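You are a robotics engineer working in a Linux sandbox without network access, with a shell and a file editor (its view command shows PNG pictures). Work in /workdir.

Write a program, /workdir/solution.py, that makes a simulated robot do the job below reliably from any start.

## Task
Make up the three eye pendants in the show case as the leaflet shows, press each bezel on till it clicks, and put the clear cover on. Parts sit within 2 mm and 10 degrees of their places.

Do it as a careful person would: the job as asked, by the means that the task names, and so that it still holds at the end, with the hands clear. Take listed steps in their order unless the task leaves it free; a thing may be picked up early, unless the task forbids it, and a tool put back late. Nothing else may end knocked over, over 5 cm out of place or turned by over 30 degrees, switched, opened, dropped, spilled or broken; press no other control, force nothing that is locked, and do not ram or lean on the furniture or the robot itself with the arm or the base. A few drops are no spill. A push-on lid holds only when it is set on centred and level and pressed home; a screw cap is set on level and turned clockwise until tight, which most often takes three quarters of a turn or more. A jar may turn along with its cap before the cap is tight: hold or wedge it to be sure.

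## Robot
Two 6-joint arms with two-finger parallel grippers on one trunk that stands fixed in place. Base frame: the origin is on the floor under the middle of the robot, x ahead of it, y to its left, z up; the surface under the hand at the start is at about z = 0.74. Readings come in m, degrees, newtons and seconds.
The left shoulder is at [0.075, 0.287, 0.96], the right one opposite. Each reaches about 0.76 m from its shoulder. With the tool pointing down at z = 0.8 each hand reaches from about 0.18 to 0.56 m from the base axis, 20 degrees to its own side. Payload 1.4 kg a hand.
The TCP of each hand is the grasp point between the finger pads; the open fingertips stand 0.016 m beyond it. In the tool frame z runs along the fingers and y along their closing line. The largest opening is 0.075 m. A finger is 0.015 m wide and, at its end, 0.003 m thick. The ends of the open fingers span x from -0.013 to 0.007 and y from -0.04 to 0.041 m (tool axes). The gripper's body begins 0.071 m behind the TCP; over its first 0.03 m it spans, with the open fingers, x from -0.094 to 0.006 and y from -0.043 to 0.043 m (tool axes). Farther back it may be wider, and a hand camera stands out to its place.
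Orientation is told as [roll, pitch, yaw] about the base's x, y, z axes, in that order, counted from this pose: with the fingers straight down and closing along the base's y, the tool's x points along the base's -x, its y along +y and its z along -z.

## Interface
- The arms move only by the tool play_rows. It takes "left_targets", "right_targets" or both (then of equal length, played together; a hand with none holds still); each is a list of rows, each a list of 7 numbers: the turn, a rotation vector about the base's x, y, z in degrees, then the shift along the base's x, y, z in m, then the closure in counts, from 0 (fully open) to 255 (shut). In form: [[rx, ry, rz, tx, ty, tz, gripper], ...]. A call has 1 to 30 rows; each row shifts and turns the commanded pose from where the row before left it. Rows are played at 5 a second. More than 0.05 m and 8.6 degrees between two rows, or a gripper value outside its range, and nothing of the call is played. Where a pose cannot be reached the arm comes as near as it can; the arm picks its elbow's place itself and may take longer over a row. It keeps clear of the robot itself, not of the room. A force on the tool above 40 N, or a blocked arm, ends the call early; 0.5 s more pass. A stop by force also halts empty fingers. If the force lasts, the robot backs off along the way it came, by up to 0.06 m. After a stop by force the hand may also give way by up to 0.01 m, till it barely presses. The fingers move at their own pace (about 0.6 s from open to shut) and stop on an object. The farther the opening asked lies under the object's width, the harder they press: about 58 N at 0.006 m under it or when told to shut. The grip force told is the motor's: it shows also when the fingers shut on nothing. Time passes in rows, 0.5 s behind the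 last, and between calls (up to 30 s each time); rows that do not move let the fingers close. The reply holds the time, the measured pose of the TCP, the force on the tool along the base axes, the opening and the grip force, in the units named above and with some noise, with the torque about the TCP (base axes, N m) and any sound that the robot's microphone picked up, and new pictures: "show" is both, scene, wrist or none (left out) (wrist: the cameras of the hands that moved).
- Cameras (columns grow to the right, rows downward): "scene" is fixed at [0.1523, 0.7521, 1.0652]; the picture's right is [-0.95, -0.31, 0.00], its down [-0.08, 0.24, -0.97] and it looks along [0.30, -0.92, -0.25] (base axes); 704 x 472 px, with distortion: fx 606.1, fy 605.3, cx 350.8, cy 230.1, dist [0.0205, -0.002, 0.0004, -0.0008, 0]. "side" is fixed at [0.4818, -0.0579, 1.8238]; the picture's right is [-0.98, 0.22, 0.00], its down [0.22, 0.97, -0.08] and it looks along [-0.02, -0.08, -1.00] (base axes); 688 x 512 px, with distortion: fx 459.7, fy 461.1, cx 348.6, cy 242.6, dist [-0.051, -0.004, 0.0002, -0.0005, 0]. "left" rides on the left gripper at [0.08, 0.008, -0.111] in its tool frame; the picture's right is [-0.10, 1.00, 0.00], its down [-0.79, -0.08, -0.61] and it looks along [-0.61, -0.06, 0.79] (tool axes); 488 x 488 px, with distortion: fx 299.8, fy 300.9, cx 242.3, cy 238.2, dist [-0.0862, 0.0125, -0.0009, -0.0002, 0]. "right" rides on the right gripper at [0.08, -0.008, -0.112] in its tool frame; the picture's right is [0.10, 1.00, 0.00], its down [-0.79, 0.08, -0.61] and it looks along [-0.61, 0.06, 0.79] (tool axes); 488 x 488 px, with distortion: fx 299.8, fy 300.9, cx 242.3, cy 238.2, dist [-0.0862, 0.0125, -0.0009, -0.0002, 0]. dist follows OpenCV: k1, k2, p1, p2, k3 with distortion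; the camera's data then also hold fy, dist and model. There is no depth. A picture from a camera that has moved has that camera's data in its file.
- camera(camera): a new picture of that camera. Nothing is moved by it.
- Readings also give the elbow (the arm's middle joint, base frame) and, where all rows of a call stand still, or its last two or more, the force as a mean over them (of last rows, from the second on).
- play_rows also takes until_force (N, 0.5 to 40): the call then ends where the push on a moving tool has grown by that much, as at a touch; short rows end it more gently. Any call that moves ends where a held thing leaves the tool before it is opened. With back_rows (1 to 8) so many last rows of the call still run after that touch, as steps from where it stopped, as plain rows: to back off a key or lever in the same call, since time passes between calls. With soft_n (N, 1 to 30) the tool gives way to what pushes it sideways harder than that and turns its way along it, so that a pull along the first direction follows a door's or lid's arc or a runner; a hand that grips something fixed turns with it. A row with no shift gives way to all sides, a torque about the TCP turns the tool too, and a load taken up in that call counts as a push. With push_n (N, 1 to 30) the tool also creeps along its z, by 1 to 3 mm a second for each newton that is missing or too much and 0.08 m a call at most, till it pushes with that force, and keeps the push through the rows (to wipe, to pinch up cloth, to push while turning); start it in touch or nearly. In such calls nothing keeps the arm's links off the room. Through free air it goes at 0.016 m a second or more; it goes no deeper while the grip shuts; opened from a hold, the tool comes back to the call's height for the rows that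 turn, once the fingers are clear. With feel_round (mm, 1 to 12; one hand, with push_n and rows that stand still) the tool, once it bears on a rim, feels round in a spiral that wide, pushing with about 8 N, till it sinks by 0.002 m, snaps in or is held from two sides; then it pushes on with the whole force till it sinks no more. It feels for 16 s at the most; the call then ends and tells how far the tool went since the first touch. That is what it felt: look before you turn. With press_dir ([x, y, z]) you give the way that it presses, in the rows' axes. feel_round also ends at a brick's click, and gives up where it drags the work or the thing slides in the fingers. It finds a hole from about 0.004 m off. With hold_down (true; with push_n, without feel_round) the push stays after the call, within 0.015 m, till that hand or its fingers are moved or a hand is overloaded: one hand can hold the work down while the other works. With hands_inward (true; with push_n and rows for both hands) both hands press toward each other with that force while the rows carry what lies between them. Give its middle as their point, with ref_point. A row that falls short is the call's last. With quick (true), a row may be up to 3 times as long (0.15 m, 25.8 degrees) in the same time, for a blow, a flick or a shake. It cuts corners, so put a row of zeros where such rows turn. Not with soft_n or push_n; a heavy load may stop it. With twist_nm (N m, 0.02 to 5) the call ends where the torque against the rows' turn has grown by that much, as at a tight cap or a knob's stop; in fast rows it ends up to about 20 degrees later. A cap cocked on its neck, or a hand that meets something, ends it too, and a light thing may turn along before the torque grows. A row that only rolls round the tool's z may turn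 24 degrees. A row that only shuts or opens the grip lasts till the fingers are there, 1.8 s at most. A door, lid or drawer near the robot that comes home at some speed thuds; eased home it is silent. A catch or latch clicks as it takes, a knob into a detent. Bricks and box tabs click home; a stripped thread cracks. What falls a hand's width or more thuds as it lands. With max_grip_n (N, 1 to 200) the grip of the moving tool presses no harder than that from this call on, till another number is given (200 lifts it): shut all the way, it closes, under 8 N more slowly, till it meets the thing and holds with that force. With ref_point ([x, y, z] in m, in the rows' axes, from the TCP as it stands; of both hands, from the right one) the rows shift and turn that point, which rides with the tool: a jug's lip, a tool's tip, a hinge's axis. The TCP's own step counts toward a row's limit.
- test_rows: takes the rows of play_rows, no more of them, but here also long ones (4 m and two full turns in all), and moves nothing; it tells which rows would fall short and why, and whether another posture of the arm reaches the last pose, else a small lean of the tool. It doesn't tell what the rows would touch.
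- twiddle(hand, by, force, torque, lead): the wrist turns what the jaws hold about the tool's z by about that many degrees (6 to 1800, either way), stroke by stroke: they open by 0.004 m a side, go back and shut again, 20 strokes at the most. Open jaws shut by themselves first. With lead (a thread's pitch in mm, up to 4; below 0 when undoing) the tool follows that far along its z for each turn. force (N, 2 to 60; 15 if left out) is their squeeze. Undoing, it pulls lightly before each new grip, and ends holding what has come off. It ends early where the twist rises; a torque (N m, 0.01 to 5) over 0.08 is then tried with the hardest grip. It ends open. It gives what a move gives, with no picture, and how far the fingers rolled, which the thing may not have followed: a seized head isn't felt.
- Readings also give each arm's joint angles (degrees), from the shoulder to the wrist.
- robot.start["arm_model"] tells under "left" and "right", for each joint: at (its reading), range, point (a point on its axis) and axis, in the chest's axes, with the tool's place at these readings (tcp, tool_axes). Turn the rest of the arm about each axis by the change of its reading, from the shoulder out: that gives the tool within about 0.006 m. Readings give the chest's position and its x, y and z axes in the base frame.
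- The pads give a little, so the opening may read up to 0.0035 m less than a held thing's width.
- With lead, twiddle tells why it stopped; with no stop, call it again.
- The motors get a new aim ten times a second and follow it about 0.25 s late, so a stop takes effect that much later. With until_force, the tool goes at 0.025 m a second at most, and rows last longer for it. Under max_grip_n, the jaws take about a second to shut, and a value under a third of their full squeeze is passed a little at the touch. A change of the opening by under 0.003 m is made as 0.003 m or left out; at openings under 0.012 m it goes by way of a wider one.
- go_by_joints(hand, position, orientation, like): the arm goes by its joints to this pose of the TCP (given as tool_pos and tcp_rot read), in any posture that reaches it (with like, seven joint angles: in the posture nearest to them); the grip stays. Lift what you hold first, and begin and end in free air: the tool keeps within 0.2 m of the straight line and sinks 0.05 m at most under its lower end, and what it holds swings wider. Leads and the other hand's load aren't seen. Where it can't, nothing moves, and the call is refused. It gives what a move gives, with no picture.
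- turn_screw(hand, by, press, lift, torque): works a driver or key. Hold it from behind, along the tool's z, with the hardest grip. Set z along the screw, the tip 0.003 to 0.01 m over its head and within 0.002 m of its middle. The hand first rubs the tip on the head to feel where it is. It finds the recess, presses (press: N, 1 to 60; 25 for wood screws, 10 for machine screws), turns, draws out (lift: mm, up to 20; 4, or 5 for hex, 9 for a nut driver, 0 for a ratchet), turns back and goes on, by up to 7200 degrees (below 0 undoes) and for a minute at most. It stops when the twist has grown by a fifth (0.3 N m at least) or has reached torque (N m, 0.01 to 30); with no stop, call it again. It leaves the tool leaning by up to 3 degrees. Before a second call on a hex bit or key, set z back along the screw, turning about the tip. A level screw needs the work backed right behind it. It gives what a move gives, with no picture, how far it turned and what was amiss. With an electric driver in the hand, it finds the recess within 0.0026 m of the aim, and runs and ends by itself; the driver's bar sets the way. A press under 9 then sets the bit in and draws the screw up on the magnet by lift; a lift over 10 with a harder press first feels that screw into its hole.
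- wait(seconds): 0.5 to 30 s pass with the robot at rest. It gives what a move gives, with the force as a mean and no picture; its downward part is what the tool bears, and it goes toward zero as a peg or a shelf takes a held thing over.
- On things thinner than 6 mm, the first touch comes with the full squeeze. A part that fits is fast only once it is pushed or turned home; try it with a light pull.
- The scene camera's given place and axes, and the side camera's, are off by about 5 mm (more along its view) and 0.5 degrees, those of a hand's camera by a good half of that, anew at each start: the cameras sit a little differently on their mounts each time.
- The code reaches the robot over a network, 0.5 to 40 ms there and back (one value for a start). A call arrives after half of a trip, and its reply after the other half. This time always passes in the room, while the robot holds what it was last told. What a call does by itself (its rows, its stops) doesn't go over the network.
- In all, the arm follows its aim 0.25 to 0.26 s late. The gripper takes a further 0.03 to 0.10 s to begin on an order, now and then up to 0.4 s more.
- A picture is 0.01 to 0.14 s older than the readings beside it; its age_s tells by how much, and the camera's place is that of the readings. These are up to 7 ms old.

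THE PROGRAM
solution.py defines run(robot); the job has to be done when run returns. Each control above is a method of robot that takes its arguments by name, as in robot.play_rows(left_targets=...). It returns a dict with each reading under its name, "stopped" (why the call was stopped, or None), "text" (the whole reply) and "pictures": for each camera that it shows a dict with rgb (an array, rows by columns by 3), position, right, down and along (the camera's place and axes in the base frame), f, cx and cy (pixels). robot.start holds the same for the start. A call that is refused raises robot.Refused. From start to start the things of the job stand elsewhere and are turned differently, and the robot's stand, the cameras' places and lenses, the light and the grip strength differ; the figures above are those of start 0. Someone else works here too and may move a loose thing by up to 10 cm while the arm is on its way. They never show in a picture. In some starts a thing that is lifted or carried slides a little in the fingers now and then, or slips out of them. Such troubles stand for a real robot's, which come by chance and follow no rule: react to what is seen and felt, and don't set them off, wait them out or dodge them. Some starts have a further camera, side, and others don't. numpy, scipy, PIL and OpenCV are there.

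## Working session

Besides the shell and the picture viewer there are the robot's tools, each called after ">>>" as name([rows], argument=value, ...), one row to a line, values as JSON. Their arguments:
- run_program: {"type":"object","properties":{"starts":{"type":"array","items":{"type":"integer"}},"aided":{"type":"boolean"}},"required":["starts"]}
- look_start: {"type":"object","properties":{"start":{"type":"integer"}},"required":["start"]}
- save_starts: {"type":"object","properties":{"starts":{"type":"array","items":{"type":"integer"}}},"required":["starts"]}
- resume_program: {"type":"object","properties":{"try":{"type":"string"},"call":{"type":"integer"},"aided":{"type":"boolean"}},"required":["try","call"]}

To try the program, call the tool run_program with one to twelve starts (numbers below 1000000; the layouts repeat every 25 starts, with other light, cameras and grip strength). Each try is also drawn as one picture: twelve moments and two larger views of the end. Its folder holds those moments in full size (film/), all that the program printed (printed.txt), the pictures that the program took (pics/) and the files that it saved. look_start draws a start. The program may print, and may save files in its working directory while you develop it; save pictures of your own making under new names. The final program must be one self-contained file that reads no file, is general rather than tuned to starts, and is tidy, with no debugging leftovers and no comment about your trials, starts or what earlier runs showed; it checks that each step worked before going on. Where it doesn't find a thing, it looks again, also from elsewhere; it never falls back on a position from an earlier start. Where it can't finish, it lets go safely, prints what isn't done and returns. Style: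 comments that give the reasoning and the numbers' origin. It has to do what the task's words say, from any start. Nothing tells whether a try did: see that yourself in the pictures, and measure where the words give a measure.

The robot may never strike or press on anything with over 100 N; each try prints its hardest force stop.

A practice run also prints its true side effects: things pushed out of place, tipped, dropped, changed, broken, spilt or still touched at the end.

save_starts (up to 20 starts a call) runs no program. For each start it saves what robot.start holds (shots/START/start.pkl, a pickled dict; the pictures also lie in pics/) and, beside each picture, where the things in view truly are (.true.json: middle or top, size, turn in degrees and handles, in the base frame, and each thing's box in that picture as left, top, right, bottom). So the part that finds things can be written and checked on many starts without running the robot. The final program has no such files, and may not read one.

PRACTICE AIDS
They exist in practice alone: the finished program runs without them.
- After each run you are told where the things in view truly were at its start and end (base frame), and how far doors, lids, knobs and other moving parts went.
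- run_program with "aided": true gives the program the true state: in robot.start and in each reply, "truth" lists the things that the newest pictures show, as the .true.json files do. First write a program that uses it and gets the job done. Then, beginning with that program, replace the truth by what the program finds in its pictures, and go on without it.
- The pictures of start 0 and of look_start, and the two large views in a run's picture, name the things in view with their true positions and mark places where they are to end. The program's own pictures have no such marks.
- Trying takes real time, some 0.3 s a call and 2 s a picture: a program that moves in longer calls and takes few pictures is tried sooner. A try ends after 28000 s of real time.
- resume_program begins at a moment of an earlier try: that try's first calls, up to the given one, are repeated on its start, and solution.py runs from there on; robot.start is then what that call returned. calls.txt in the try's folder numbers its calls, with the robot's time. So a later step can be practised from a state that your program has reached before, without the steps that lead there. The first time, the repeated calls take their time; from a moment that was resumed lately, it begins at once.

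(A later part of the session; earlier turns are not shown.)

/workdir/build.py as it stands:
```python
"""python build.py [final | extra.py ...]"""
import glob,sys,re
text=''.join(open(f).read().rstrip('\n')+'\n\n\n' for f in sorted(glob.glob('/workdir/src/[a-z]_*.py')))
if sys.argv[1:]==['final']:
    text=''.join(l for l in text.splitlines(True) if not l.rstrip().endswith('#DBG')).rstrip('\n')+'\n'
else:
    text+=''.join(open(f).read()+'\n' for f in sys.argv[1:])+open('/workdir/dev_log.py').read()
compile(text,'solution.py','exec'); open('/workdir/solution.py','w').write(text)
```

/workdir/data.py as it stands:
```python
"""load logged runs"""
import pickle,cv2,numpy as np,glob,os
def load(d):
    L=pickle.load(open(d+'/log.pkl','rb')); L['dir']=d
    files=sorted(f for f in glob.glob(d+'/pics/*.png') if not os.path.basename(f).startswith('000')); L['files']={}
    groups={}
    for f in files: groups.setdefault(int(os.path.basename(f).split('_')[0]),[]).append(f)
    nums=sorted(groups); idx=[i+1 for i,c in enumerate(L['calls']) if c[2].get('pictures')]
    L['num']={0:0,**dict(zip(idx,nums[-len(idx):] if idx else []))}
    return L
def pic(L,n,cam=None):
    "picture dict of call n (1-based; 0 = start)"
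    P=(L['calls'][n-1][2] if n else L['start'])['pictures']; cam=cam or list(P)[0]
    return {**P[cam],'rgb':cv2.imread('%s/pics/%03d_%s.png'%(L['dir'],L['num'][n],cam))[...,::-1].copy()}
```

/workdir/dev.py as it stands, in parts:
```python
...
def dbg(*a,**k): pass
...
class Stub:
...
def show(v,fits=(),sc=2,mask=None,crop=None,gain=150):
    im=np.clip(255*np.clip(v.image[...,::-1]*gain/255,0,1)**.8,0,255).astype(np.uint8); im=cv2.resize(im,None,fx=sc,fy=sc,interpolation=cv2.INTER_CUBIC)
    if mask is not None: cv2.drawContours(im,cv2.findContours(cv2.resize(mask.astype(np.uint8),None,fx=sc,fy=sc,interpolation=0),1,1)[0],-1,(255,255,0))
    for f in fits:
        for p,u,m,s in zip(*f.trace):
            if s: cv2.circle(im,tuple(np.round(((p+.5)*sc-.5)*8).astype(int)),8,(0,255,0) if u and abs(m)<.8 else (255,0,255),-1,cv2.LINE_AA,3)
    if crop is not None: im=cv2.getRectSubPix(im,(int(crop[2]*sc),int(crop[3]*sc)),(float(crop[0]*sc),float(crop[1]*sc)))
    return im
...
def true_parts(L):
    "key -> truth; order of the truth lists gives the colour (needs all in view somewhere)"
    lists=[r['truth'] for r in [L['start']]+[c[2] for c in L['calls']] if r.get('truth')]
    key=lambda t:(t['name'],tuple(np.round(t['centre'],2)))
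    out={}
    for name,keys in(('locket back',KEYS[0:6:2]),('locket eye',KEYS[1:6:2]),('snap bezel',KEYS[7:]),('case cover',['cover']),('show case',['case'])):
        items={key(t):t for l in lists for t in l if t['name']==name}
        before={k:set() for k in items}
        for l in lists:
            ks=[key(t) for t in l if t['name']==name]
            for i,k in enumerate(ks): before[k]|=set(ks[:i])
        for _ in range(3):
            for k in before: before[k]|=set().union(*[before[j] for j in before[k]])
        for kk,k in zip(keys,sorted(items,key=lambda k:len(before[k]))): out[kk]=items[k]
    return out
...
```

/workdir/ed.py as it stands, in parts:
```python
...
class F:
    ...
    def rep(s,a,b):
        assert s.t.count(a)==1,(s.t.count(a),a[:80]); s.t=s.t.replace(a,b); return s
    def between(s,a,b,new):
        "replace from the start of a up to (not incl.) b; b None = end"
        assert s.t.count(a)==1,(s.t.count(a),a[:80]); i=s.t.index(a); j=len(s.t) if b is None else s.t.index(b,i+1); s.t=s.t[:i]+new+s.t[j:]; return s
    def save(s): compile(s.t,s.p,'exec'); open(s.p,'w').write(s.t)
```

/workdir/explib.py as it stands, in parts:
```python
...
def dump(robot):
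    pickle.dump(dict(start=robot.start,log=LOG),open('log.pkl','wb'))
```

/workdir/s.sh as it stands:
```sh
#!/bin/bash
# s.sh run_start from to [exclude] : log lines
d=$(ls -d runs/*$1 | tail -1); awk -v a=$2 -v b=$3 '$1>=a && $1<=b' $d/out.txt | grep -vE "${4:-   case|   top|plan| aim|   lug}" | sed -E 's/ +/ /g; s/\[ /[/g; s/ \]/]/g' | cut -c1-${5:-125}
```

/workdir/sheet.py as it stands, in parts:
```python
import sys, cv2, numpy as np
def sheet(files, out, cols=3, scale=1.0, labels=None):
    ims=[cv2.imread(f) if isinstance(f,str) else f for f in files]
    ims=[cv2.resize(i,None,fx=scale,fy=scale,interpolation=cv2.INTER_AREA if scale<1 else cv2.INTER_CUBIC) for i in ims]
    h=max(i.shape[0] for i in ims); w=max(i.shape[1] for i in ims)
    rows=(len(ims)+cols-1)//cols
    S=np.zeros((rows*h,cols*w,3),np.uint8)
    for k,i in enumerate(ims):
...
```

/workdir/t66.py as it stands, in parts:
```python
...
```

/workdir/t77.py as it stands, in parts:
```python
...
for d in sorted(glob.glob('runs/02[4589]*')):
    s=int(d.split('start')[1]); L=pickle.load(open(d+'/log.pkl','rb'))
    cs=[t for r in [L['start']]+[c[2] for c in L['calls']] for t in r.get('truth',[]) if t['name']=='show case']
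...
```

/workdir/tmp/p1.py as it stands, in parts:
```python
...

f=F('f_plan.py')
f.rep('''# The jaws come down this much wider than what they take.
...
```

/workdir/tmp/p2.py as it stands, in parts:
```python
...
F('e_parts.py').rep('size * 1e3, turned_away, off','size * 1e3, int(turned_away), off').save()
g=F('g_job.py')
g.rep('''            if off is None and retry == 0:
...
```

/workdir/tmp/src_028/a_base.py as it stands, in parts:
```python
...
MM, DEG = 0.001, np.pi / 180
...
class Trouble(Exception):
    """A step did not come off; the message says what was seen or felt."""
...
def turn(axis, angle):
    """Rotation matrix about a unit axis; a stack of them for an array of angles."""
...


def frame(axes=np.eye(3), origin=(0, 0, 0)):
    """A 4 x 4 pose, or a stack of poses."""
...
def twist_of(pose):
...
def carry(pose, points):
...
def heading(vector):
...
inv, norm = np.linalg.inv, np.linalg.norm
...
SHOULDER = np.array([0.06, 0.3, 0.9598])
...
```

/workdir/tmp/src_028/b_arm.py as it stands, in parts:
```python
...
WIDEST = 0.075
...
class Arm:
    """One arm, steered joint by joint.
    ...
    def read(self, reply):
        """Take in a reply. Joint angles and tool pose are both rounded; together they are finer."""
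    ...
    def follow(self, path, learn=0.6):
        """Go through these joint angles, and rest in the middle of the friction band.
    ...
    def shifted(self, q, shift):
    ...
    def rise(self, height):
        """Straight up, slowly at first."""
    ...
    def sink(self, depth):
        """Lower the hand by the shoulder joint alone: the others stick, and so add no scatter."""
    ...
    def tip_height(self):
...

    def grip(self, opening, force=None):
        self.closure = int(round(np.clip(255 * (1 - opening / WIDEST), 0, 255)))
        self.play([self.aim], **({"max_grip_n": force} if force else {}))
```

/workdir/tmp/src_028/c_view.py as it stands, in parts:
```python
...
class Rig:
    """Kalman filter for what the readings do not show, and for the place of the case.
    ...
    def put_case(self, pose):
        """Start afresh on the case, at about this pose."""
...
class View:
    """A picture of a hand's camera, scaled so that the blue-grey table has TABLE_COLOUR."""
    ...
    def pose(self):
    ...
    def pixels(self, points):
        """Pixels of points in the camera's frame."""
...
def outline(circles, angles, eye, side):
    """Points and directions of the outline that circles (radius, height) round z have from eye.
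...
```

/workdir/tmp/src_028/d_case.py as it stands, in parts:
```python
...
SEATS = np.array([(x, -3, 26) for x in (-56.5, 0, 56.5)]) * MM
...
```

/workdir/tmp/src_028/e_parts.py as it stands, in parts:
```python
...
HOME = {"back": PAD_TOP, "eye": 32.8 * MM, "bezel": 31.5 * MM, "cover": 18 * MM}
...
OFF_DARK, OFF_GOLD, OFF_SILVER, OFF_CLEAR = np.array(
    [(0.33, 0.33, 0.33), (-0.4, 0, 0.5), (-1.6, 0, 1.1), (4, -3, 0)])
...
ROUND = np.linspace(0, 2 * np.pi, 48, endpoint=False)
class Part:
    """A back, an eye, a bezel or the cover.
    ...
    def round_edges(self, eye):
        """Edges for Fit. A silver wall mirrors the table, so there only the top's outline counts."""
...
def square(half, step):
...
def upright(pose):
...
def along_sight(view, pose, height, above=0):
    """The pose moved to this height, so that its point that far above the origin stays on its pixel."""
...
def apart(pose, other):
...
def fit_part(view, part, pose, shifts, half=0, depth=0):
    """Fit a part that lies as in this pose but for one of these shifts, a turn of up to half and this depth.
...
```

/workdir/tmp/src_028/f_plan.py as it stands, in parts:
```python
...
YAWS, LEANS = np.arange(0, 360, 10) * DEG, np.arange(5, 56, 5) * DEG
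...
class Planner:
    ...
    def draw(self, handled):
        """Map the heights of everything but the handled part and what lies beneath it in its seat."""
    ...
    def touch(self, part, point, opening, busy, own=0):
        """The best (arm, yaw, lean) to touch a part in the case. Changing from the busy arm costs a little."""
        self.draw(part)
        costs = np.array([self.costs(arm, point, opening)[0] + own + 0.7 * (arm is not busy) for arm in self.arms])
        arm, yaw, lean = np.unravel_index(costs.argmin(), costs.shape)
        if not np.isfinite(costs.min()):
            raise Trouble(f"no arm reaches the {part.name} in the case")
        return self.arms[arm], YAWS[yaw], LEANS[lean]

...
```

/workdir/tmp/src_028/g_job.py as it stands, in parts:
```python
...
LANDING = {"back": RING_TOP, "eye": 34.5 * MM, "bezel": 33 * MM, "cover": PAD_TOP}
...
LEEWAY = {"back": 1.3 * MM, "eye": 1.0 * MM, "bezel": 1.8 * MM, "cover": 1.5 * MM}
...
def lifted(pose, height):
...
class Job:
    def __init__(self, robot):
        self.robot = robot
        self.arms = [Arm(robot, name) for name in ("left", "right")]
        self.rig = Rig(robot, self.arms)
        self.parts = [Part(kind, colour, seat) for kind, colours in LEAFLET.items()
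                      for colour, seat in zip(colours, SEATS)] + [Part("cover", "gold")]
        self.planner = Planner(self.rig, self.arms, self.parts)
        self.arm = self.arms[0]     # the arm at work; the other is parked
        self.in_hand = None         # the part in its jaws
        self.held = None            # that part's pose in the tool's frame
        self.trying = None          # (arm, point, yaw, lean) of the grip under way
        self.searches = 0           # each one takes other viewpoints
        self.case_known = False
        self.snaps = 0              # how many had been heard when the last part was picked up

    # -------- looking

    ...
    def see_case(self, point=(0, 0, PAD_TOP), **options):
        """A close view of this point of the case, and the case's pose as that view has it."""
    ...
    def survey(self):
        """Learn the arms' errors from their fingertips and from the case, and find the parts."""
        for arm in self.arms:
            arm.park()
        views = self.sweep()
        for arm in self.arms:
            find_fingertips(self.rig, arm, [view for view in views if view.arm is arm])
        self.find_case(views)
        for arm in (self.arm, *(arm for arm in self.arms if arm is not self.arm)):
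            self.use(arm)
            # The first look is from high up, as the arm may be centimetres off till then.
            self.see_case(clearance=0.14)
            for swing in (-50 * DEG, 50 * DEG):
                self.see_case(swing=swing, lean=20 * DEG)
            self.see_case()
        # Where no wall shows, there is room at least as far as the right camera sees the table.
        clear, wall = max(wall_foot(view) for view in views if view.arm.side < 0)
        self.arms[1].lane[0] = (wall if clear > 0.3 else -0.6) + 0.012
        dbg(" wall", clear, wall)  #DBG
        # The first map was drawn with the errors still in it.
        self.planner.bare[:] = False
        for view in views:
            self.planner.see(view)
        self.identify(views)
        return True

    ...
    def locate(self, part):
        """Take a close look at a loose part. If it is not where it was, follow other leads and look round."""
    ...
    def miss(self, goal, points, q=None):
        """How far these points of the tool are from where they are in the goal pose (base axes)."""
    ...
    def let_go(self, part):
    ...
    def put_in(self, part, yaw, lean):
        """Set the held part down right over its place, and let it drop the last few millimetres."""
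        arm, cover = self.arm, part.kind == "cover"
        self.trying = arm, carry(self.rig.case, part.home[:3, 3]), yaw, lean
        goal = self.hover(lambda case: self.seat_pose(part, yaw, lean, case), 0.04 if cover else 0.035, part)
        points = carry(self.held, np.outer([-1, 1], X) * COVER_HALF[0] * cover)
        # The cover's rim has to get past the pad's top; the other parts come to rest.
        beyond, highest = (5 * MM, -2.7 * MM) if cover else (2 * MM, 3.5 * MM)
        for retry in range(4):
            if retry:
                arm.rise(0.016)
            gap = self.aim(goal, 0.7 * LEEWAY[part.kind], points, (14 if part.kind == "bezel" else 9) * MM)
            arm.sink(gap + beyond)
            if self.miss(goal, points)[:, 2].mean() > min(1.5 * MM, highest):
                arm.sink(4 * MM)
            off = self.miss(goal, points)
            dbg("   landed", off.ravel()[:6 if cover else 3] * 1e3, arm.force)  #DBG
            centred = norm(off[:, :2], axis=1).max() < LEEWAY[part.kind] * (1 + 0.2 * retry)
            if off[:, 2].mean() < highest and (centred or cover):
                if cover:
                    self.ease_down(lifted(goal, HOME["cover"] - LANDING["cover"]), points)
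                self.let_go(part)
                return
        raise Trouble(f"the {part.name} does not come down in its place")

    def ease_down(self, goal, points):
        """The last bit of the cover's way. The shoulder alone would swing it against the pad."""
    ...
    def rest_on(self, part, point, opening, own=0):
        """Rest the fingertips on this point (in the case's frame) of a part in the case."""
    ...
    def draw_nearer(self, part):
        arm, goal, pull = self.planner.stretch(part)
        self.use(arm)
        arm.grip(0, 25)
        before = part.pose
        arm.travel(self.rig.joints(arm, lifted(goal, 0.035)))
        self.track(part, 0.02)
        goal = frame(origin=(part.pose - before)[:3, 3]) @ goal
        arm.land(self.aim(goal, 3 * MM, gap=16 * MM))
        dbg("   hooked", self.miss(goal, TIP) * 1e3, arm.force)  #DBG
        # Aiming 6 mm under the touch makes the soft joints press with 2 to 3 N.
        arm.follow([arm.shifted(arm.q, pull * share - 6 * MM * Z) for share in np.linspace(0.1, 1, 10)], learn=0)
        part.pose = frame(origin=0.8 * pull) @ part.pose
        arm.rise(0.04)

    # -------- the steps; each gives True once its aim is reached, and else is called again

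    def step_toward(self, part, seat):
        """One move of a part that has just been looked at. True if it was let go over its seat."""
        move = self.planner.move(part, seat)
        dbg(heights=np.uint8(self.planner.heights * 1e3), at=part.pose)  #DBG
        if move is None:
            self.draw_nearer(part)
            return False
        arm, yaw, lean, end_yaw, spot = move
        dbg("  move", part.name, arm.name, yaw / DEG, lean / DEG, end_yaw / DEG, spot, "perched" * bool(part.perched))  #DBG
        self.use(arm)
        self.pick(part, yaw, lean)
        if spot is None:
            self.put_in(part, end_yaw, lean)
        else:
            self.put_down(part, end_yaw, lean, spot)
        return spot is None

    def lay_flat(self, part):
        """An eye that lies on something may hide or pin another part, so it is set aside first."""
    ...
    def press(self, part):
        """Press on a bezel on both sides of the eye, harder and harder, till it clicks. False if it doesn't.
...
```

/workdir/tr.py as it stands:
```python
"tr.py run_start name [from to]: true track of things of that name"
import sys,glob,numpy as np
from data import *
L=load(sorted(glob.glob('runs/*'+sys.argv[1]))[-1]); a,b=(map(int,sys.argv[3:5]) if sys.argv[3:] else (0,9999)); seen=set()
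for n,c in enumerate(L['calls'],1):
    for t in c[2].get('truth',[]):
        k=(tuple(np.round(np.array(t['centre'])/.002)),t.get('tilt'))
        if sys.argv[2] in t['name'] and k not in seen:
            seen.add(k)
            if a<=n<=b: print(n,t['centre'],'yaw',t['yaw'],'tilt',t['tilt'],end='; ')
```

```bash
cd /workdir && ./s.sh 029_start126 425 605 'aim|case|plan|perch|track' 125 | head -60; python tr.py 029_start126 cover 400 700
```

```text
426 straddle [4.35 -1.29 0.] 1.45 33.4 [-3. -0.1 1.9]
432 straddle [-0.27 3.01 0.] 1.19 32.92 [-2. 0.3 1.6]
433 gripped 15.5 33.9
435 in hand 0.67 1 [0.53 0.14 -0.15 -0.04 0.64 -0.14] 15.5
437 still 0.93 0.0 0.31 15.2
443 landed [2.42 -0.88 1.77 2.82 -0.85 5.53] [-0.2 -0.2 0.6]
452 landed [2.16 -1.51 0.74 2.29 -1.49 4.31] [-3.3 2.1 1.2]
458 landed [2.48 -1.56 2.18 2.64 -1.55 4.83] [1.1 0.3 1.3]
462 landed [2.4 -1.28 2.64 2.72 -1.28 4.37] [-2.2 1.4 0.7]
462 TROUBLE the cover does not come down in its place
469 fit_in cover
472 examine cover 0.63 1 [451.47 -2.21 739.91] -74.32
472 move cover right 40.0 30.0 30.0 None 
480 straddle [2.64 -0.65 0.] 0.8 34.73 [-2.2 -1.3 3.7]
481 gripped 15.5 34.4
483 in hand 0.54 1 [1.38 -0.04 0.34 0.2 -2.24 1.08] 15.5
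485 still 1.0 0.0 0.77 15.5
494 landed [-1.71 -0.38 -2.63 -1.65 -0.36 -1.1] [-4.8 -2.8 -1.1]
499 landed [-2.11 1.17 -3.12 -1.45 1.19 -2.] [-1.6 -0.4 0.3]
504 landed [-0.79 1.55 0.15 -0.33 1.56 0.8] [-1.3 -1.3 -1.7]
509 landed [0.37 1.65 3.31 0.91 1.67 4.04] [-2. -1.1 -1.9]
509 TROUBLE the cover does not come down in its place
516 fit_in cover
519 examine cover 0.54 1 [455.2 -36.95 740.17] -82.83
519 move cover left 0.0 30.0 350.0 None 
527 straddle [1.03 -0.76 0.] -0.17 35.04 [-1.7 2. 1.7]
528 gripped 15.5 33.3
530 in hand 0.44 1 [0.47 0.34 -0.72 1.09 -2.15 0.36] 15.5
532 still 1.0 0.0 0.47 15.5
535 landed [-0.98 -0.18 -1.77 -0.6 -0.17 -1.69] [-1. 1.3 -0.2]
539 landed [-1.03 0.2 -1.82 -0.48 0.21 -1.82] [1.2 -0.6 1.1]
543 landed [-1.11 0.24 -2.31 -0.36 0.27 -2.12] [-2.6 1.6 -1.1]
547 landed [-1.05 0.51 0.74 -0.27 0.53 1.09] [-3. 1. -1.1]
547 TROUBLE the cover does not come down in its place
554 fit_in cover
557 examine cover 0.69 1 [452.29 41.72 739.59] 76.38
557 move cover right 40.0 30.0 60.0 None 
565 straddle [1.72 0.45 0.] 0.21 35.09 [0.9 -1. 3.4]
566 gripped 15.2 32.5
568 in hand 0.65 1 [-0.68 -0.56 0.33 -0.02 0.55 0.43] 15.2
570 still 1.0 0.0 0.23 15.2
575 landed [-0.7 0.77 -2.18 -1.21 0.77 -2.84] [-0.9 0.1 2.1]
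584 landed [0.43 0.54 -1. 0.25 0.53 -1.12] [-3.9 -1.5 -0.5]
591 landed [-0.75 1.39 -1.35 -1.04 1.39 -2.56] [-4.1 -0.8 -0.5]
596 landed [-2.18 0.16 -3.42 -2.31 0.17 -4.89] [-2.6 -0.9 -1.3]
597 eased [-0.98 0.13 2.98 -0.93 0.14 2.47]
604 top 1.0
604 top 0.83
604 off 0.93 0 [0.51 0.45 0.25] [0.88 0.5 0.57 0.62] [1.23 -0. 0.5 0.88]
604 check cover 0.27 [0.51 0.45 0.]
605 cpu 37.78
433 [0.642, 0.377, 0.766] yaw -20.0 tilt 0; 434 [0.637, 0.376, 0.793] yaw -20.0 tilt 2; 436 [0.564, -0.001, 0.834] yaw -80.0 tilt 2; 438 [0.566, -0.003, 0.801] yaw -80.0 tilt 3; 439 [0.567, -0.007, 0.802] yaw -81.0 tilt 3; 441 [0.566, -0.006, 0.8] yaw -81.0 tilt 3; 442 [0.565, -0.005, 0.795] yaw -81.0 tilt 2; 443 [0.566, -0.006, 0.795] yaw -81.0 tilt 2; 444 [0.567, -0.005, 0.809] yaw -81.0 tilt 2; 445 [0.57, -0.004, 0.805] yaw -80.0 tilt 3; 446 [0.568, -0.005, 0.804] yaw -81.0 tilt 3; 447 [0.567, -0.005, 0.804] yaw -81.0 tilt 3; 448 [0.569, -0.006, 0.805] yaw -81.0 tilt 4; 449 [0.569, -0.006, 0.806] yaw -81.0 tilt 3; 450 [0.568, -0.007, 0.806] yaw -81.0 tilt 3; 451 [0.566, -0.005, 0.794] yaw -81.0 tilt 2; 453 [0.566, -0.006, 0.807] yaw -81.0 tilt 1; 454 [0.565, -0.002, 0.795] yaw -81.0 tilt 1; 455 [0.567, -0.004, 0.797] yaw -81.0 tilt 1; 456 [0.565, -0.004, 0.796] yaw -81.0 tilt 1; 459 [0.565, -0.004, 0.807] yaw -81.0 tilt 1; 460 [0.567, -0.004, 0.801] yaw -81.0 tilt 1; 464 [0.452, 0.008, 0.793] yaw -73.0 tilt 1; 465 [0.459, 0.003, 0.777] yaw -73.0 tilt 2; 466 [0.456, 0.005, 0.766] yaw -73.0 tilt 0; 482 [0.452, 0.002, 0.798] yaw -73.0 tilt 1; 484 [0.563, -0.001, 0.831] yaw -87.0 tilt 0; 486 [0.566, 0.001, 0.799] yaw -88.0 tilt 1; 487 [0.567, -0.001, 0.796] yaw -88.0 tilt 1; 488 [0.563, -0.003, 0.787] yaw -88.0 tilt 0; 489 [0.564, -0.002, 0.791] yaw -88.0 tilt 0; 490 [0.566, -0.001, 0.798] yaw -88.0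 tilt 0; 493 [0.564, -0.003, 0.79] yaw -88.0 tilt 1; 495 [0.562, -0.004, 0.799] yaw -88.0 tilt 1; 496 [0.568, 0.0, 0.8] yaw -88.0 tilt 1; 498 [0.564, -0.002, 0.789] yaw -88.0 tilt 1; 501 [0.565, -0.001, 0.794] yaw -88.0 tilt 0; 502 [0.566, -0.002, 0.792] yaw -88.0 tilt 0; 505 [0.565, -0.002, 0.803] yaw -88.0 tilt 1; 506 [0.566, -0.001, 0.8] yaw -88.0 tilt 0; 508 [0.567, -0.002, 0.794] yaw -88.0 tilt 0; 509 [0.567, -0.001, 0.795] yaw -88.0 tilt 0; 511 [0.455, -0.039, 0.798] yaw -83.0 tilt 0; 512 [0.465, -0.032, 0.781] yaw -83.0 tilt 2; 513 [0.46, -0.036, 0.766] yaw -83.0 tilt 0; 529 [0.456, -0.033, 0.798] yaw -83.0 tilt 1; 531 [0.562, -0.004, 0.834] yaw -89.0 tilt 0; 533 [0.563, -0.004, 0.794] yaw -89.0 tilt 0; 534 [0.563, -0.003, 0.79] yaw -89.0 tilt 0; 536 [0.563, -0.004, 0.808] yaw -89.0 tilt 0; 540 [0.562, -0.002, 0.802] yaw -89.0 tilt 0; 542 [0.563, -0.002, 0.789] yaw -89.0 tilt 0; 544 [0.562, -0.002, 0.799] yaw -89.0 tilt 0; 546 [0.565, -0.003, 0.794] yaw -89.0 tilt 1; 547 [0.563, -0.002, 0.792] yaw -89.0 tilt 0; 548 [0.564, -0.003, 0.793] yaw -89.0 tilt 0; 549 [0.455, 0.046, 0.798] yaw -103.0 tilt 1; 550 [0.46, 0.043, 0.78] yaw -103.0 tilt 2; 551 [0.456, 0.046, 0.766] yaw -103.0 tilt 0; 566 [0.455, 0.047, 0.766] yaw -103.0 tilt 0; 567 [0.449, 0.042, 0.796] yaw -103.0 tilt 1; 569 [0.564, -0.001, 0.836] yaw -88.0 tilt 1; 571 [0.564, -0.001, 0.794] yaw -88.0 tilt 1; 572 [0.563, -0.002, 0.792] yaw -88.0 tilt 1; 574 [0.564, -0.002, 0.789] yaw -88.0 tilt 0; 576 [0.562, -0.003, 0.797] yaw -88.0 tilt 1; 577 [0.565, -0.001, 0.796] yaw -88.0 tilt 0; 578 [0.566, -0.002, 0.798] yaw -88.0 tilt 0; 579 [0.569, -0.001, 0.802] yaw -88.0 tilt 1; 580 [0.571, 0.0, 0.805] yaw -88.0 tilt 1; 581 [0.571, 0.0, 0.809] yaw -88.0 tilt 1; 583 [0.567, -0.001, 0.793] yaw -88.0 tilt 1; 584 [0.565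, -0.002, 0.79] yaw -88.0 tilt 0; 585 [0.565, -0.001, 0.802] yaw -88.0 tilt 0; 586 [0.568, 0.0, 0.803] yaw -88.0 tilt 1; 588 [0.567, -0.002, 0.802] yaw -88.0 tilt 1; 592 [0.567, 0.0, 0.804] yaw -88.0 tilt 0; 593 [0.565, -0.001, 0.798] yaw -88.0 tilt 1; 596 [0.563, -0.003, 0.787] yaw -88.0 tilt 1; 597 [0.564, -0.002, 0.785] yaw -88.0 tilt 0; 
```

```bash
cd /workdir && cat > t78.py <<'E'
"cover landings: est miss vs truth"
from dev import *
for d in sorted(sum([glob.glob('runs/'+r+'*') for r in sys.argv[1].split(',')],[])):
    L=pickle.load(open(d+'/log.pkl','rb')); N=L['notes']; on=False; s=''
    def tr(n,name):
        for j in range(n,0,-1):
            ts=[t for t in L['calls'][j-1][2].get('truth',[]) if t['name']==name]
            if ts: return ts[0]
    for n,a,k in N:
        if a[:1]==('  move',):
            on=a[1]=='cover' and a[6] is None
            if on: s+=' |%s%d'%(a[2][0],a[4])
        if on and a[:1] in(('   landed',),('   eased',)):
            c,cv=tr(n,'show case'),tr(n,'case cover'); o=turn(Z,-c['yaw']*DEG)@(np.array(cv['centre'])-c['centre'])*1e3
            m=a[1].reshape(2,3); s+=' %s%.1f(%.0f,%.0f,%.0f)'%('e' if 'eased' in a[0] else '',m[:,2].mean()-8*('eased' in a[0]),o[0],o[1],o[2]-37)
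        if on and a[:1]==('TROUBLE',): s+=' T:'+a[1].replace('the ','')[:14]
    if s: print(d[5:8]+d[14:],s.replace('-0,','0,'))
E
python t78.py 028,029
```

```text
028109  |l35 -4.1(1,0,-4) e-7.8(0,0,-8)
028110  |l29 -3.3(0,1,-4) e-4.6(0,1,-6)
028113  |l35 -2.8(0,0,-4) e-4.9(-1,0,-6)
028116  |r35 -7.2(1,-1,-7) e-7.2(1,0,-8) e-7.4(1,0,-8)
028117  |l14 -4.6(-1,0,-5) e-7.7(0,0,-8) e-6.1(0,0,-7) e-6.9(0,0,-7)
028120  |l29 T:left arm was s |r20 -4.0(0,0,-5) e-6.8(0,0,-8)
028123  |r20 -5.3(1,0,-6) e-7.0(1,1,-8)
028124  |l29 -5.2(1,1,-6) e-6.6(1,1,-8) e-6.3(1,1,-8) e-6.2(1,1,-8)
029125  |l35 -3.6(0,0,-3) e-8.2(0,0,-8)
029126  |l29 3.7(3,3,3) 2.5(2,3,2) 3.5(2,3,3) 3.5(1,4,3) T:cover does not |r29 -1.9(0,1,-2) -2.6(-1,1,-3) 0.5(-1,3,0) 3.7(-2,4,3) T:cover does not |l29 -1.7(0,0,-2) -1.8(0,0,-3) -2.2(-1,0,-3) 0.9(-1,0,0) T:cover does not |r29 -2.5(-1,1,-3) -1.1(-1,2,-2) -2.0(-1,2,-3) -4.2(0,0,-5) e-5.3(-1,1,-7)
029127  |l40 -3.4(-1,1,-3) e-5.9(-1,1,-6)
029128  |l25 -6.0(0,0,-7) e-6.5(0,0,-8)
029129  |l35 -2.6(0,0,-3) -1.1(1,3,-2) 0.6(0,2,-1) -2.7(0,1,-4) e-2.1(0,1,-4)
029130  |l25 -4.2(0,0,-5) e-5.6(0,1,-7)
029131  |r20 -4.6(-1,1,-5) e-6.5(-1,1,-7)
029132  |r20 -6.9(0,0,-7) e-7.5(0,0,-8)
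029133  |l29 -3.2(2,1,-3) e-5.4(1,0,-6)
029136  |l5 -5.4(-1,-1,-6) e-6.7(-1,-1,-8)
029137  |l25 -5.3(0,0,-6) e-6.3(0,-1,-8)
```

```bash
cd /workdir && ./s.sh 029_start132 408 470 'aim|case|plan|perch|track' 125 | head -24; python t66.py 029_start132 419 421; python t66.py 029_start132 444 446; python tr.py 029_start132 "cover" 400 470;  python tr.py 029_start132 "bezel" 415 450
```

```text
412 straddle [5.57 -1.15 0.] 0.92 32.28 [-1.1 -0.4 2.4]
417 straddle [0.37 -0.01 0.] 1.09 32.85 [1.4 0.3 2.1]
418 gripped 15.5 34.2
420 in hand 0.67 1 [0.31 -0.73 0.35 1.95 0.29 -0.56] 15.5
421 TROUBLE the left arm was stopped: stopped in row 6 (left hand): the held thing left the tool; the commanded pose is now t
424 fit_in cover
427 examine cover 0.68 1 [624.87 296.98 737.92] -24.38
430 examine cover 0.69 1 [624.52 296.03 736.82] -24.1
430 move cover left 0.0 25.0 320.0 [0.41 0.08 0.74] 
437 straddle [3.87 -1.78 0.] 1.2 32.48 [-0.8 -0.9 2.]
442 straddle [0.83 -1.84 0.] 1.2 32.25 [-2.3 0.5 2.2]
443 gripped 15.5 34.1
445 in hand 0.74 1 [0.01 -0.34 0.24 1.32 -0.07 -0.55] 15.5
446 TROUBLE the left arm was stopped: stopped in row 6 (left hand): the held thing left the tool; the commanded pose is now t
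449 fit_in cover
452 examine cover 0.63 1 [622.43 304.65 738.04] -35.31
455 examine cover 0.72 1 [619.7 303.97 738.54] -35.03
455 move cover left 0.0 25.0 320.0 [0.45 0.04 0.74] 
462 straddle [4.76 -1.53 0.] 1.18 32.72 [-2.3 0.1 2.2]
467 straddle [0.09 -1.15 0.] 1.33 32.72 [-1.1 -0.5 2.3]
468 gripped 15.2 35.4
470 in hand 0.71 1 [0.32 -0.78 0.2 0.34 -0.09 0.13] 15.2
419 l 5 sum [ 4.  0. 52.] pos [0.623, 0.3125, 0.8246] q [ 0. 56. 59. 36. 96.  4.] F [ 2. -1. -1.] w 15.5  
420 camera
421 l 21 sum [-255. -187.  -10.] pos [0.5904, 0.2475, 0.8818] q [ 7. 44. 69. 38. 95.  2.] F [ 1. -0.  0.] w 0.0 stopped in row 6 (left hand): the held thing left the tool; the commanded pose is now the measured one 
444 l 5 sum [ 4. -1. 53.] pos [0.615, 0.297, 0.8252] q [ 1. 59. 52. 44. 92. -4.] F [ 3.  0. -1.] w 15.5  
445 camera
446 l 19 sum [-208. -212.   -9.] pos [0.5902, 0.2259, 0.8762] q [ 9. 50. 58. 47. 90. -6.] F [ 1. -0.  0.] w 0.0 stopped in row 6 (left hand): the held thing left the tool; the commanded pose is now the measured one 
419 [0.625, 0.313, 0.799] yaw 165.0 tilt 1; 421 [0.619, 0.299, 0.766] yaw 156.0 tilt 0; 443 [0.619, 0.298, 0.766] yaw 156.0 tilt 0; 444 [0.615, 0.298, 0.799] yaw 156.0 tilt 1; 446 [0.616, 0.306, 0.766] yaw 146.0 tilt 0; 469 [0.61, 0.306, 0.797] yaw 146.0 tilt 1; 
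```

```bash
cd /workdir && python - <<'E'
from ed import F
F('f_plan.py').rep('''        self.draw(part)
        costs = np.array([self.costs(arm, point, opening)[0] + own + 0.7 * (arm is not busy) for arm in self.arms])
''','''        self.draw(part)
        # Fingertips that lean by over 40 degrees slip off what they press on.
        own = own + (np.maximum(0, LEANS / DEG - 30) / 3) ** 2
        costs = np.array([self.costs(arm, point, opening)[0] + own + 0.7 * (arm is not busy) for arm in self.arms])
''').save()
F('g_job.py').rep('''        self.snaps = 0              # how many had been heard when the last part was picked up
''','''        self.snaps = 0              # how many had been heard when the last part was picked up
        self.slack = 0.04           # how far the case may still be moved; it has to stay within 5 cm
''').rep('''        beyond, highest = (5 * MM, -2.7 * MM) if cover else (2 * MM, 3.5 * MM)
''','''        beyond, highest = (5 * MM, -2 * MM) if cover else (2 * MM, 3.5 * MM)
''').between('''            if self.miss(goal, points)[:, 2].mean() > min(1.5 * MM, highest):''','''        raise Trouble(f"the {part.name} does not come down in its place")''','''            if self.miss(goal, points)[:, 2].mean() > (-3 if cover else 1.5) * MM:
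                arm.sink(4 * MM)
            off = self.miss(goal, points)
            dbg("   landed", off.ravel()[:6 if cover else 3] * 1e3, arm.force)  #DBG
            if cover and off[:, 2].mean() < -MM:
                self.ease_down(lifted(goal, HOME["cover"] - LANDING["cover"]), points)
                off = self.miss(goal, points)
            centred = norm(off[:, :2], axis=1).max() < LEEWAY[part.kind] * (1 + 0.2 * retry)
            if off[:, 2].mean() < highest and (centred or cover):
                self.let_go(part)
                return
''').rep('''        # Aiming 6 mm under the touch makes the soft joints press with 2 to 3 N.
        arm.follow([arm.shifted(arm.q, pull * share - 6 * MM * Z) for share in np.linspace(0.1, 1, 10)], learn=0)
        part.pose = frame(origin=0.8 * pull) @ part.pose
        arm.rise(0.04)
''','''        part.pose = frame(origin=0.8 * pull) @ part.pose
        arm.drag(pull)

    def draw_case(self):
        """Draw the case nearer by its middle ring, if a seat is too far for a sure press. False if none is."""
        before = self.rig.case
        way = max((min(((SHOULDER * [1, arm.side, 1] - seat) * [1, 1, 0] for arm in self.arms), key=norm)
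                   for seat in carry(before, SEATS)), key=norm)
        # Up to 0.61 m from its shoulder a hand has to lean by 35 degrees at the most.
        pull, way = min(norm(way) - 0.61, self.slack), way / norm(way)
        if pull < 0.01:
            return False
        # 24 mm apart, the fingertips span the ring's gap; they meet its rim 12 mm from the middle.
        self.rest_on(self.parts[1], SEATS[1] + 6 * MM * way @ before[:3, :3], 24 * MM)
        self.slack -= pull
        self.rig.put_case(frame(origin=pull * way) @ before)
        self.arm.drag((pull + 6 * MM) * way)
        self.arm.grip(WIDEST)
        self.see_case()
        self.slack += min(pull - apart(self.rig.case, before), pull / 2)
        dbg("   drew", pull * 1e3, (self.rig.case - before)[:2, 3] * 1e3, twist_of(inv(before) @ self.rig.case)[2] / DEG)  #DBG
        return True
''').rep('''                self.see_case()
            self.locate(part)
''','''                self.see_case()
            if not self.parts[1].seated and self.draw_case():
                return False
            self.locate(part)
''').save()
F('b_arm.py').rep('''    def grip(self, opening, force=None):''','''    def drag(self, shift):
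        """Draw along what the fingertips rest on, and leave it. Aiming 6 mm under it gives a push of 2 to 3 N."""
        self.follow([self.shifted(self.q, share * shift - 6 * MM * Z) for share in np.linspace(0.1, 1, 10)], learn=0)
        self.rise(0.04)

    def grip(self, opening, force=None):''').save()
E
grep -n "does not come down in its place" -B3 src/g_job.py | head; grep -n "case\b.*surprise" runs/029_start137/out.txt | awk '$6>5' | cut -c1-100; grep -n "  move" runs/029_start137/out.txt | head -3
cat > t79.py <<'E'
"silver tracks: round vs plain edges"
from dev import *
out=[]
for d in sorted(sum([glob.glob('runs/'+r+'*') for r in sys.argv[1].split(',')],[])):
    L=load(d); N=L['notes']; robot=Stub(L); arms={n:Arm(robot,n) for n in('left','right')}; rig=Rig(robot,arms.values()); prev={}
    for n,a,k in N:
        if 'rig' in k: state=k['rig']
        if k.get('stage')=='track' and 'silver' in k['part'] and k['part'] in prev:
            r=L['calls'][n-1][2]; c=list(r['pictures'])[0]; arms[c].read(L['calls'][n-2][2]); rig.state=state.copy()
            out.append(dict(id=d[5:8]+d[14:]+':%d'%n,L={'start':L['start']},arm=c,reply=L['calls'][n-2][2],pic=pic(L,n,c),state=state,prev=prev[k['part']],pose=k['pose'],share=a[1],part=k['part'],truth=r.get('truth')))
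        if 'pose' in k and 'part' in k and not (k.get('stage')=='track' and a[1]<.5): prev[k['part']]=k['pose']
pickle.dump(out,open('tmp/silver.pkl','wb')); print(len(out),np.percentile([o['share'] for o in out],[2,5,10,25,50]))
E
python t79.py 025,028,029
```

```text
404-            if off[:, 2].mean() < highest and (centred or cover):
405-                self.let_go(part)
406-                return
407:        raise Trouble(f"the {part.name} does not come down in its place")
4:43    case 0.92 296 surprise 38.74 [  0.12   0.43  -0.61  62.42 -35.75   0.27]
35:71   move gold back right 270.0 5.0 120.0 None 
56:98   move silver back right 300.0 5.0 130.0 None 
77:125   move black back right 290.0 20.0 60.0 None 
207 [0.49 0.56 0.59 0.69 0.81]
```

```bash
cd /workdir && cat > t80.py <<'E'
from dev import *
S=pickle.load(open('tmp/silver.pkl','rb')); rows=[]; ims=[]; lab=[]
def mk(o):
    robot=Stub(o['L']); arms={n:Arm(robot,n) for n in('left','right')}; rig=Rig(robot,arms.values()); rig.state=o['state']; a=arms[o['arm']]; a.read(o['reply']); return View(rig,a,o['pic']),a
for o in S:
    v,a=mk(o); p=Part(o['part'].split()[1],'silver'); pose=upright(o['prev']); above=a.tip_height()-pose[2,3]; low=above<.02
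    if low and abs(above)<8*MM: pose=along_sight(v,pose,pose[2,3]+above,p.waist)
    R=[]
    for mode in (0,1):
        q=Part(p.kind,'silver')
        if mode:
            base=q.round_edges
            def e(eye,base=base):
                a_,b_,c_=base(eye); return a_,b_,0*c_
            q.round_edges=e
        R.append(fit_part(v,q,pose,square(.009 if low else .02,1.2*MM),depth=10*MM))
    px=[v.pixels(carry(inv(v.pose)@f.pose,p.waist*Z)) for f in R]; dist=norm(R[0].seen[:3,3])
    dd=norm(px[0]-px[1])/300*dist*1e3; rows.append((p.kind=='back',R[0].share,R[1].share,dd,norm((R[0].pose-R[1].pose)[:3,3])*1e3))
    if dd>1.6 and len(ims)<24:
        im=show(v,sc=2)
        for f,c in zip(R,((255,0,255),(0,255,0))):
            seen=inv(v.pose)@f.pose
            for q in v.pixels(carry(seen,p.round_edges(inv(seen)[:3,3])[0])): cv2.circle(im,tuple(np.round((q+.5)*2-.5).astype(int)),1,c,-1)
        ims.append(cv2.getRectSubPix(im,(260,230),(float(px[0][0]*2),float(px[0][1]*2)))); lab.append('%s %.2f %.2f'%(o['id'],R[0].share,R[1].share))
r=np.array(rows)
for k in(0,1): print(k,np.percentile(r[r[:,0]==k][:,1:],[2,10,50,90,98],axis=0).T)
print((r[:,3]>1.6).sum()); sheet(ims,'tmp/s.png',6,1,lab)
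E
python t80.py
```

```text
0 [[ 0.49  0.58  0.76  0.93  0.96]
 [ 0.58  0.68  0.8   0.93  0.99]
 [ 0.04  0.06  0.23  1.23  1.79]
 [ 0.11  0.18  0.96  8.07 10.42]]
1 [[ 0.54  0.61  0.86  0.97  1.  ]
 [ 0.54  0.64  0.8   0.95  0.99]
 [ 0.01  0.02  0.79  2.38  4.15]
 [ 0.05  0.13  4.26 11.59 18.21]]
24
```

View /workdir/tmp/s.png

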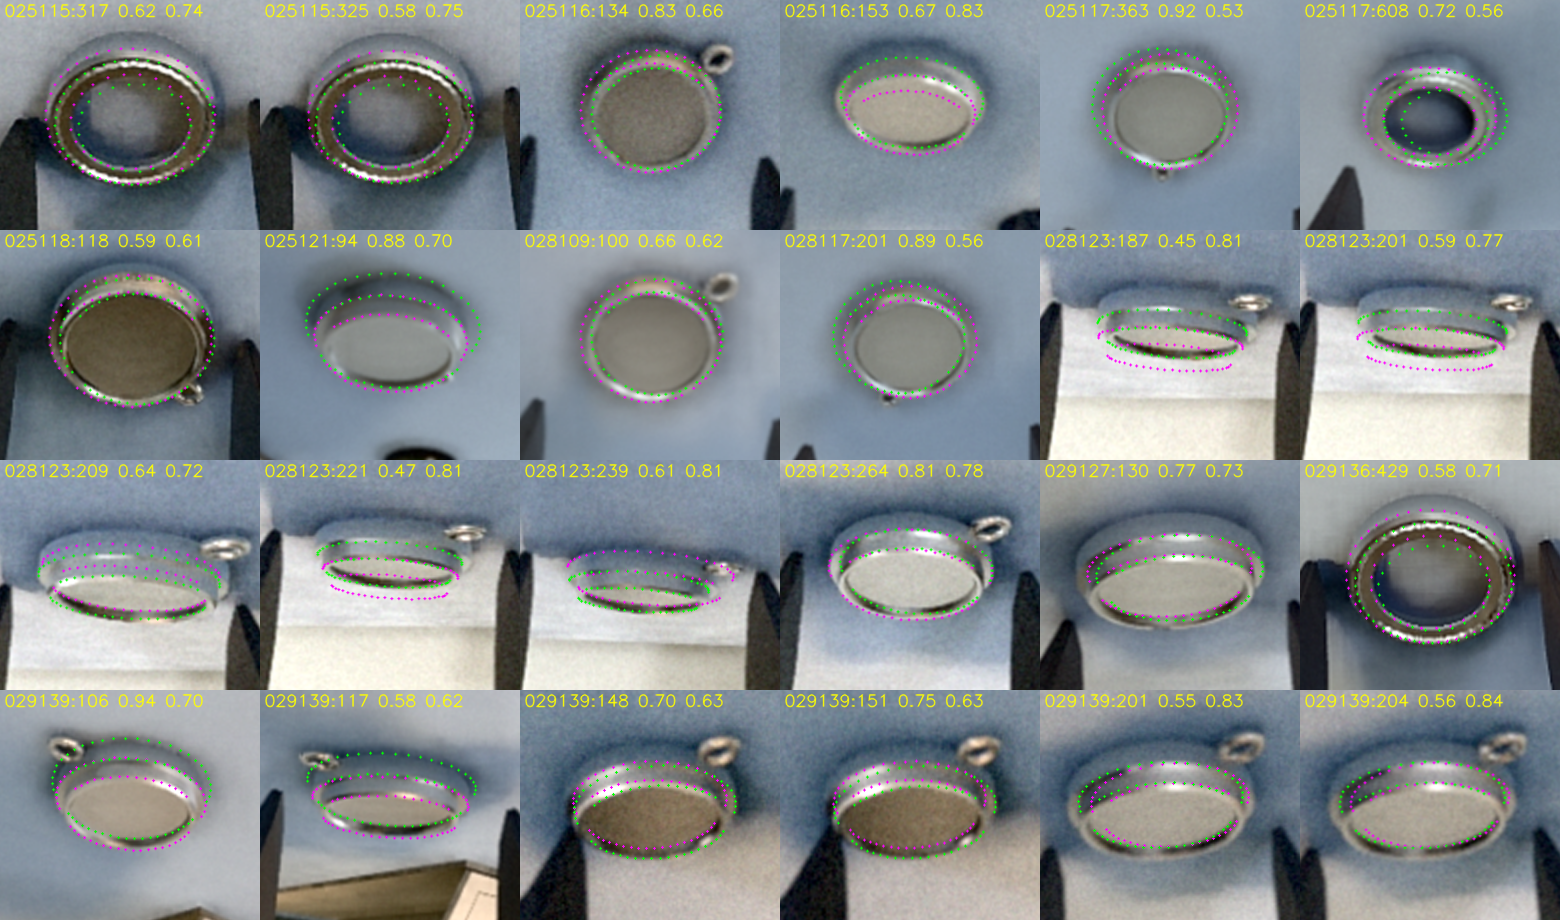

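```bash
cd /workdir && cat > t81.py <<'E'
from dev import *
S=[o for o in pickle.load(open('tmp/silver.pkl','rb')) if 'back' in o['part']]; rows=[]; ims=[]; lab=[]
def mk(o):
    robot=Stub(o['L']); arms={n:Arm(robot,n) for n in('left','right')}; rig=Rig(robot,arms.values()); rig.state=o['state']; a=arms[o['arm']]; a.read(o['reply']); return View(rig,a,o['pic']),a
def variant(circles,at,colour):
    q=Part('back','silver')
    if circles:
        base=q.round_edges
        def e(eye):
            A=at(eye); x=(*outline(np.array(circles)*MM,A,eye,-1),np.tile(colour,(len(A),1)))
            return [np.vstack(c) for c in zip(base(eye),x)]
        q.round_edges=e
    return q
far=lambda eye:heading(eye)+np.linspace(110,250,20)*DEG
V=[variant(None,0,0)]+[variant(c,at,col) for c in([(15.6,9),(15.3,7.2)],[(15.2,9),(15,6.8)]) for at,col in((lambda e:ROUND[::2],np.zeros(3)),(far,np.zeros(3)),(far,-OFF_DARK),(lambda e:ROUND[::2],-OFF_DARK))]
for o in S:
    v,a=mk(o); p=V[0]; pose=upright(o['prev']); above=a.tip_height()-pose[2,3]; low=above<.02
    if low and abs(above)<8*MM: pose=along_sight(v,pose,pose[2,3]+above,p.waist)
    R=[fit_part(v,q,pose,square(.009 if low else .02,1.2*MM),depth=10*MM) for q in V]
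    rows.append([(f.share,f.lug,(f.pose[2,3]-R[0].pose[2,3])*1e3) for f in R])
r=np.array(rows); good=r[:,0,1]>.85
for k in range(len(V)): print(k,'share',np.percentile(r[:,k,0],[2,10,50]),'lug',r[:,k,1].mean().round(3),'worse than best by .2:',(r[:,k,1]<r[:,:,1].max(1)-.2).sum(),'dz',np.percentile(r[good,k,2],[10,50,90]))
print(len(r))
E
python t81.py
```

```text
0 share [0.54 0.61 0.86] lug 0.561 worse than best by .2: 14 dz [0. 0. 0.]
1 share [0.5  0.57 0.74] lug 0.564 worse than best by .2: 13 dz [-0.4   0.04  0.83]
2 share [0.49 0.55 0.71] lug 0.556 worse than best by .2: 16 dz [-0.37  0.16  1.  ]
3 share [0.47 0.58 0.74] lug 0.611 worse than best by .2: 4 dz [-1.9  -0.83 -0.33]
4 share [0.39 0.53 0.7 ] lug 0.566 worse than best by .2: 14 dz [-2.24 -0.58 -0.19]
5 share [0.47 0.58 0.82] lug 0.563 worse than best by .2: 11 dz [-0.29  0.05  0.77]
6 share [0.49 0.54 0.86] lug 0.552 worse than best by .2: 17 dz [-0.81 -0.    0.58]
7 share [0.52 0.57 0.87] lug 0.588 worse than best by .2: 11 dz [-1.1  -0.35  0.13]
8 share [0.39 0.52 0.77] lug 0.564 worse than best by .2: 13 dz [-1.47 -0.23  0.14]
135
```

```bash
cd /workdir && sed -e 's/^V=.*/C=[(r,z,n,w) for r,z in((15,7.2),(15,7.6),(15.3,7.6),(14.7,7.6),(15,8)) for n,w in((20,70),(28,80))]; V=[variant(None,0,0)]+[variant([(r,z)],lambda eye,n=n,w=w:heading(eye)+np.linspace(180-w,180+w,n)*DEG,-OFF_DARK) for r,z,n,w in C]; C=[0]+C/' -e 's/print(k,/print(C[k],/' t81.py > t82.py && python t82.py
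```

```text
0 share [0.54 0.61 0.86] lug 0.561 worse than best by .2: 16 dz [0. 0. 0.]
(15, 7.2, 20, 70) share [0.46 0.57 0.81] lug 0.596 worse than best by .2: 10 dz [-1.87 -0.56 -0.08]
(15, 7.2, 28, 80) share [0.46 0.58 0.8 ] lug 0.593 worse than best by .2: 9 dz [-1.92 -0.72 -0.05]
(15, 7.6, 20, 70) share [0.41 0.55 0.73] lug 0.582 worse than best by .2: 11 dz [-2.9  -0.69 -0.34]
(15, 7.6, 28, 80) share [0.42 0.57 0.72] lug 0.616 worse than best by .2: 4 dz [-2.86 -1.21 -0.46]
(15.3, 7.6, 20, 70) share [0.36 0.53 0.68] lug 0.57 worse than best by .2: 14 dz [-3.38 -0.84 -0.19]
(15.3, 7.6, 28, 80) share [0.35 0.53 0.66] lug 0.585 worse than best by .2: 14 dz [-3.83 -2.05 -0.84]
(14.7, 7.6, 20, 70) share [0.41 0.54 0.77] lug 0.583 worse than best by .2: 11 dz [-1.95 -0.55  0.03]
(14.7, 7.6, 28, 80) share [0.46 0.58 0.78] lug 0.618 worse than best by .2: 4 dz [-1.86 -0.59 -0.01]
(15, 8, 20, 70) share [0.4  0.49 0.68] lug 0.567 worse than best by .2: 14 dz [-4.16 -0.67 -0.18]
(15, 8, 28, 80) share [0.38 0.48 0.65] lug 0.567 worse than best by .2: 14 dz [-3.37 -1.59 -0.35]
135
```

```bash
cd /workdir && python build.py && timeout 250 python mock.py 2>&1 | tail -3; cat > res.py <<'E'
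"res.py run: troubles and special events per start"
import glob,sys,re
for d in sorted(glob.glob('runs/'+sys.argv[1]+'_*')):
    t=open(d+'/out.txt').read(); L=t.splitlines()
    tr=[re.sub(r'the (left|right) arm was stopped: stopped in row \d+ \(\w+ hand\): ','',l).replace('TROUBLE ','').replace('the ','').split(';')[0][:52] for l in L if 'TROUBLE' in l or 'CRASH' in l]
    print(d[14:],'mv',t.count('  move'),'drag',t.count('drag 1'),'took',t.count('took'),[re.sub(' +',' ',l) for l in L if 'drew' in l] or '','|'.join(tr[:int((sys.argv[2:] or [6])[0])]),len(tr) if len(tr)>6 else '')
E
```

```text
RuntimeError: dev cap

calls 661 rows 6850
```

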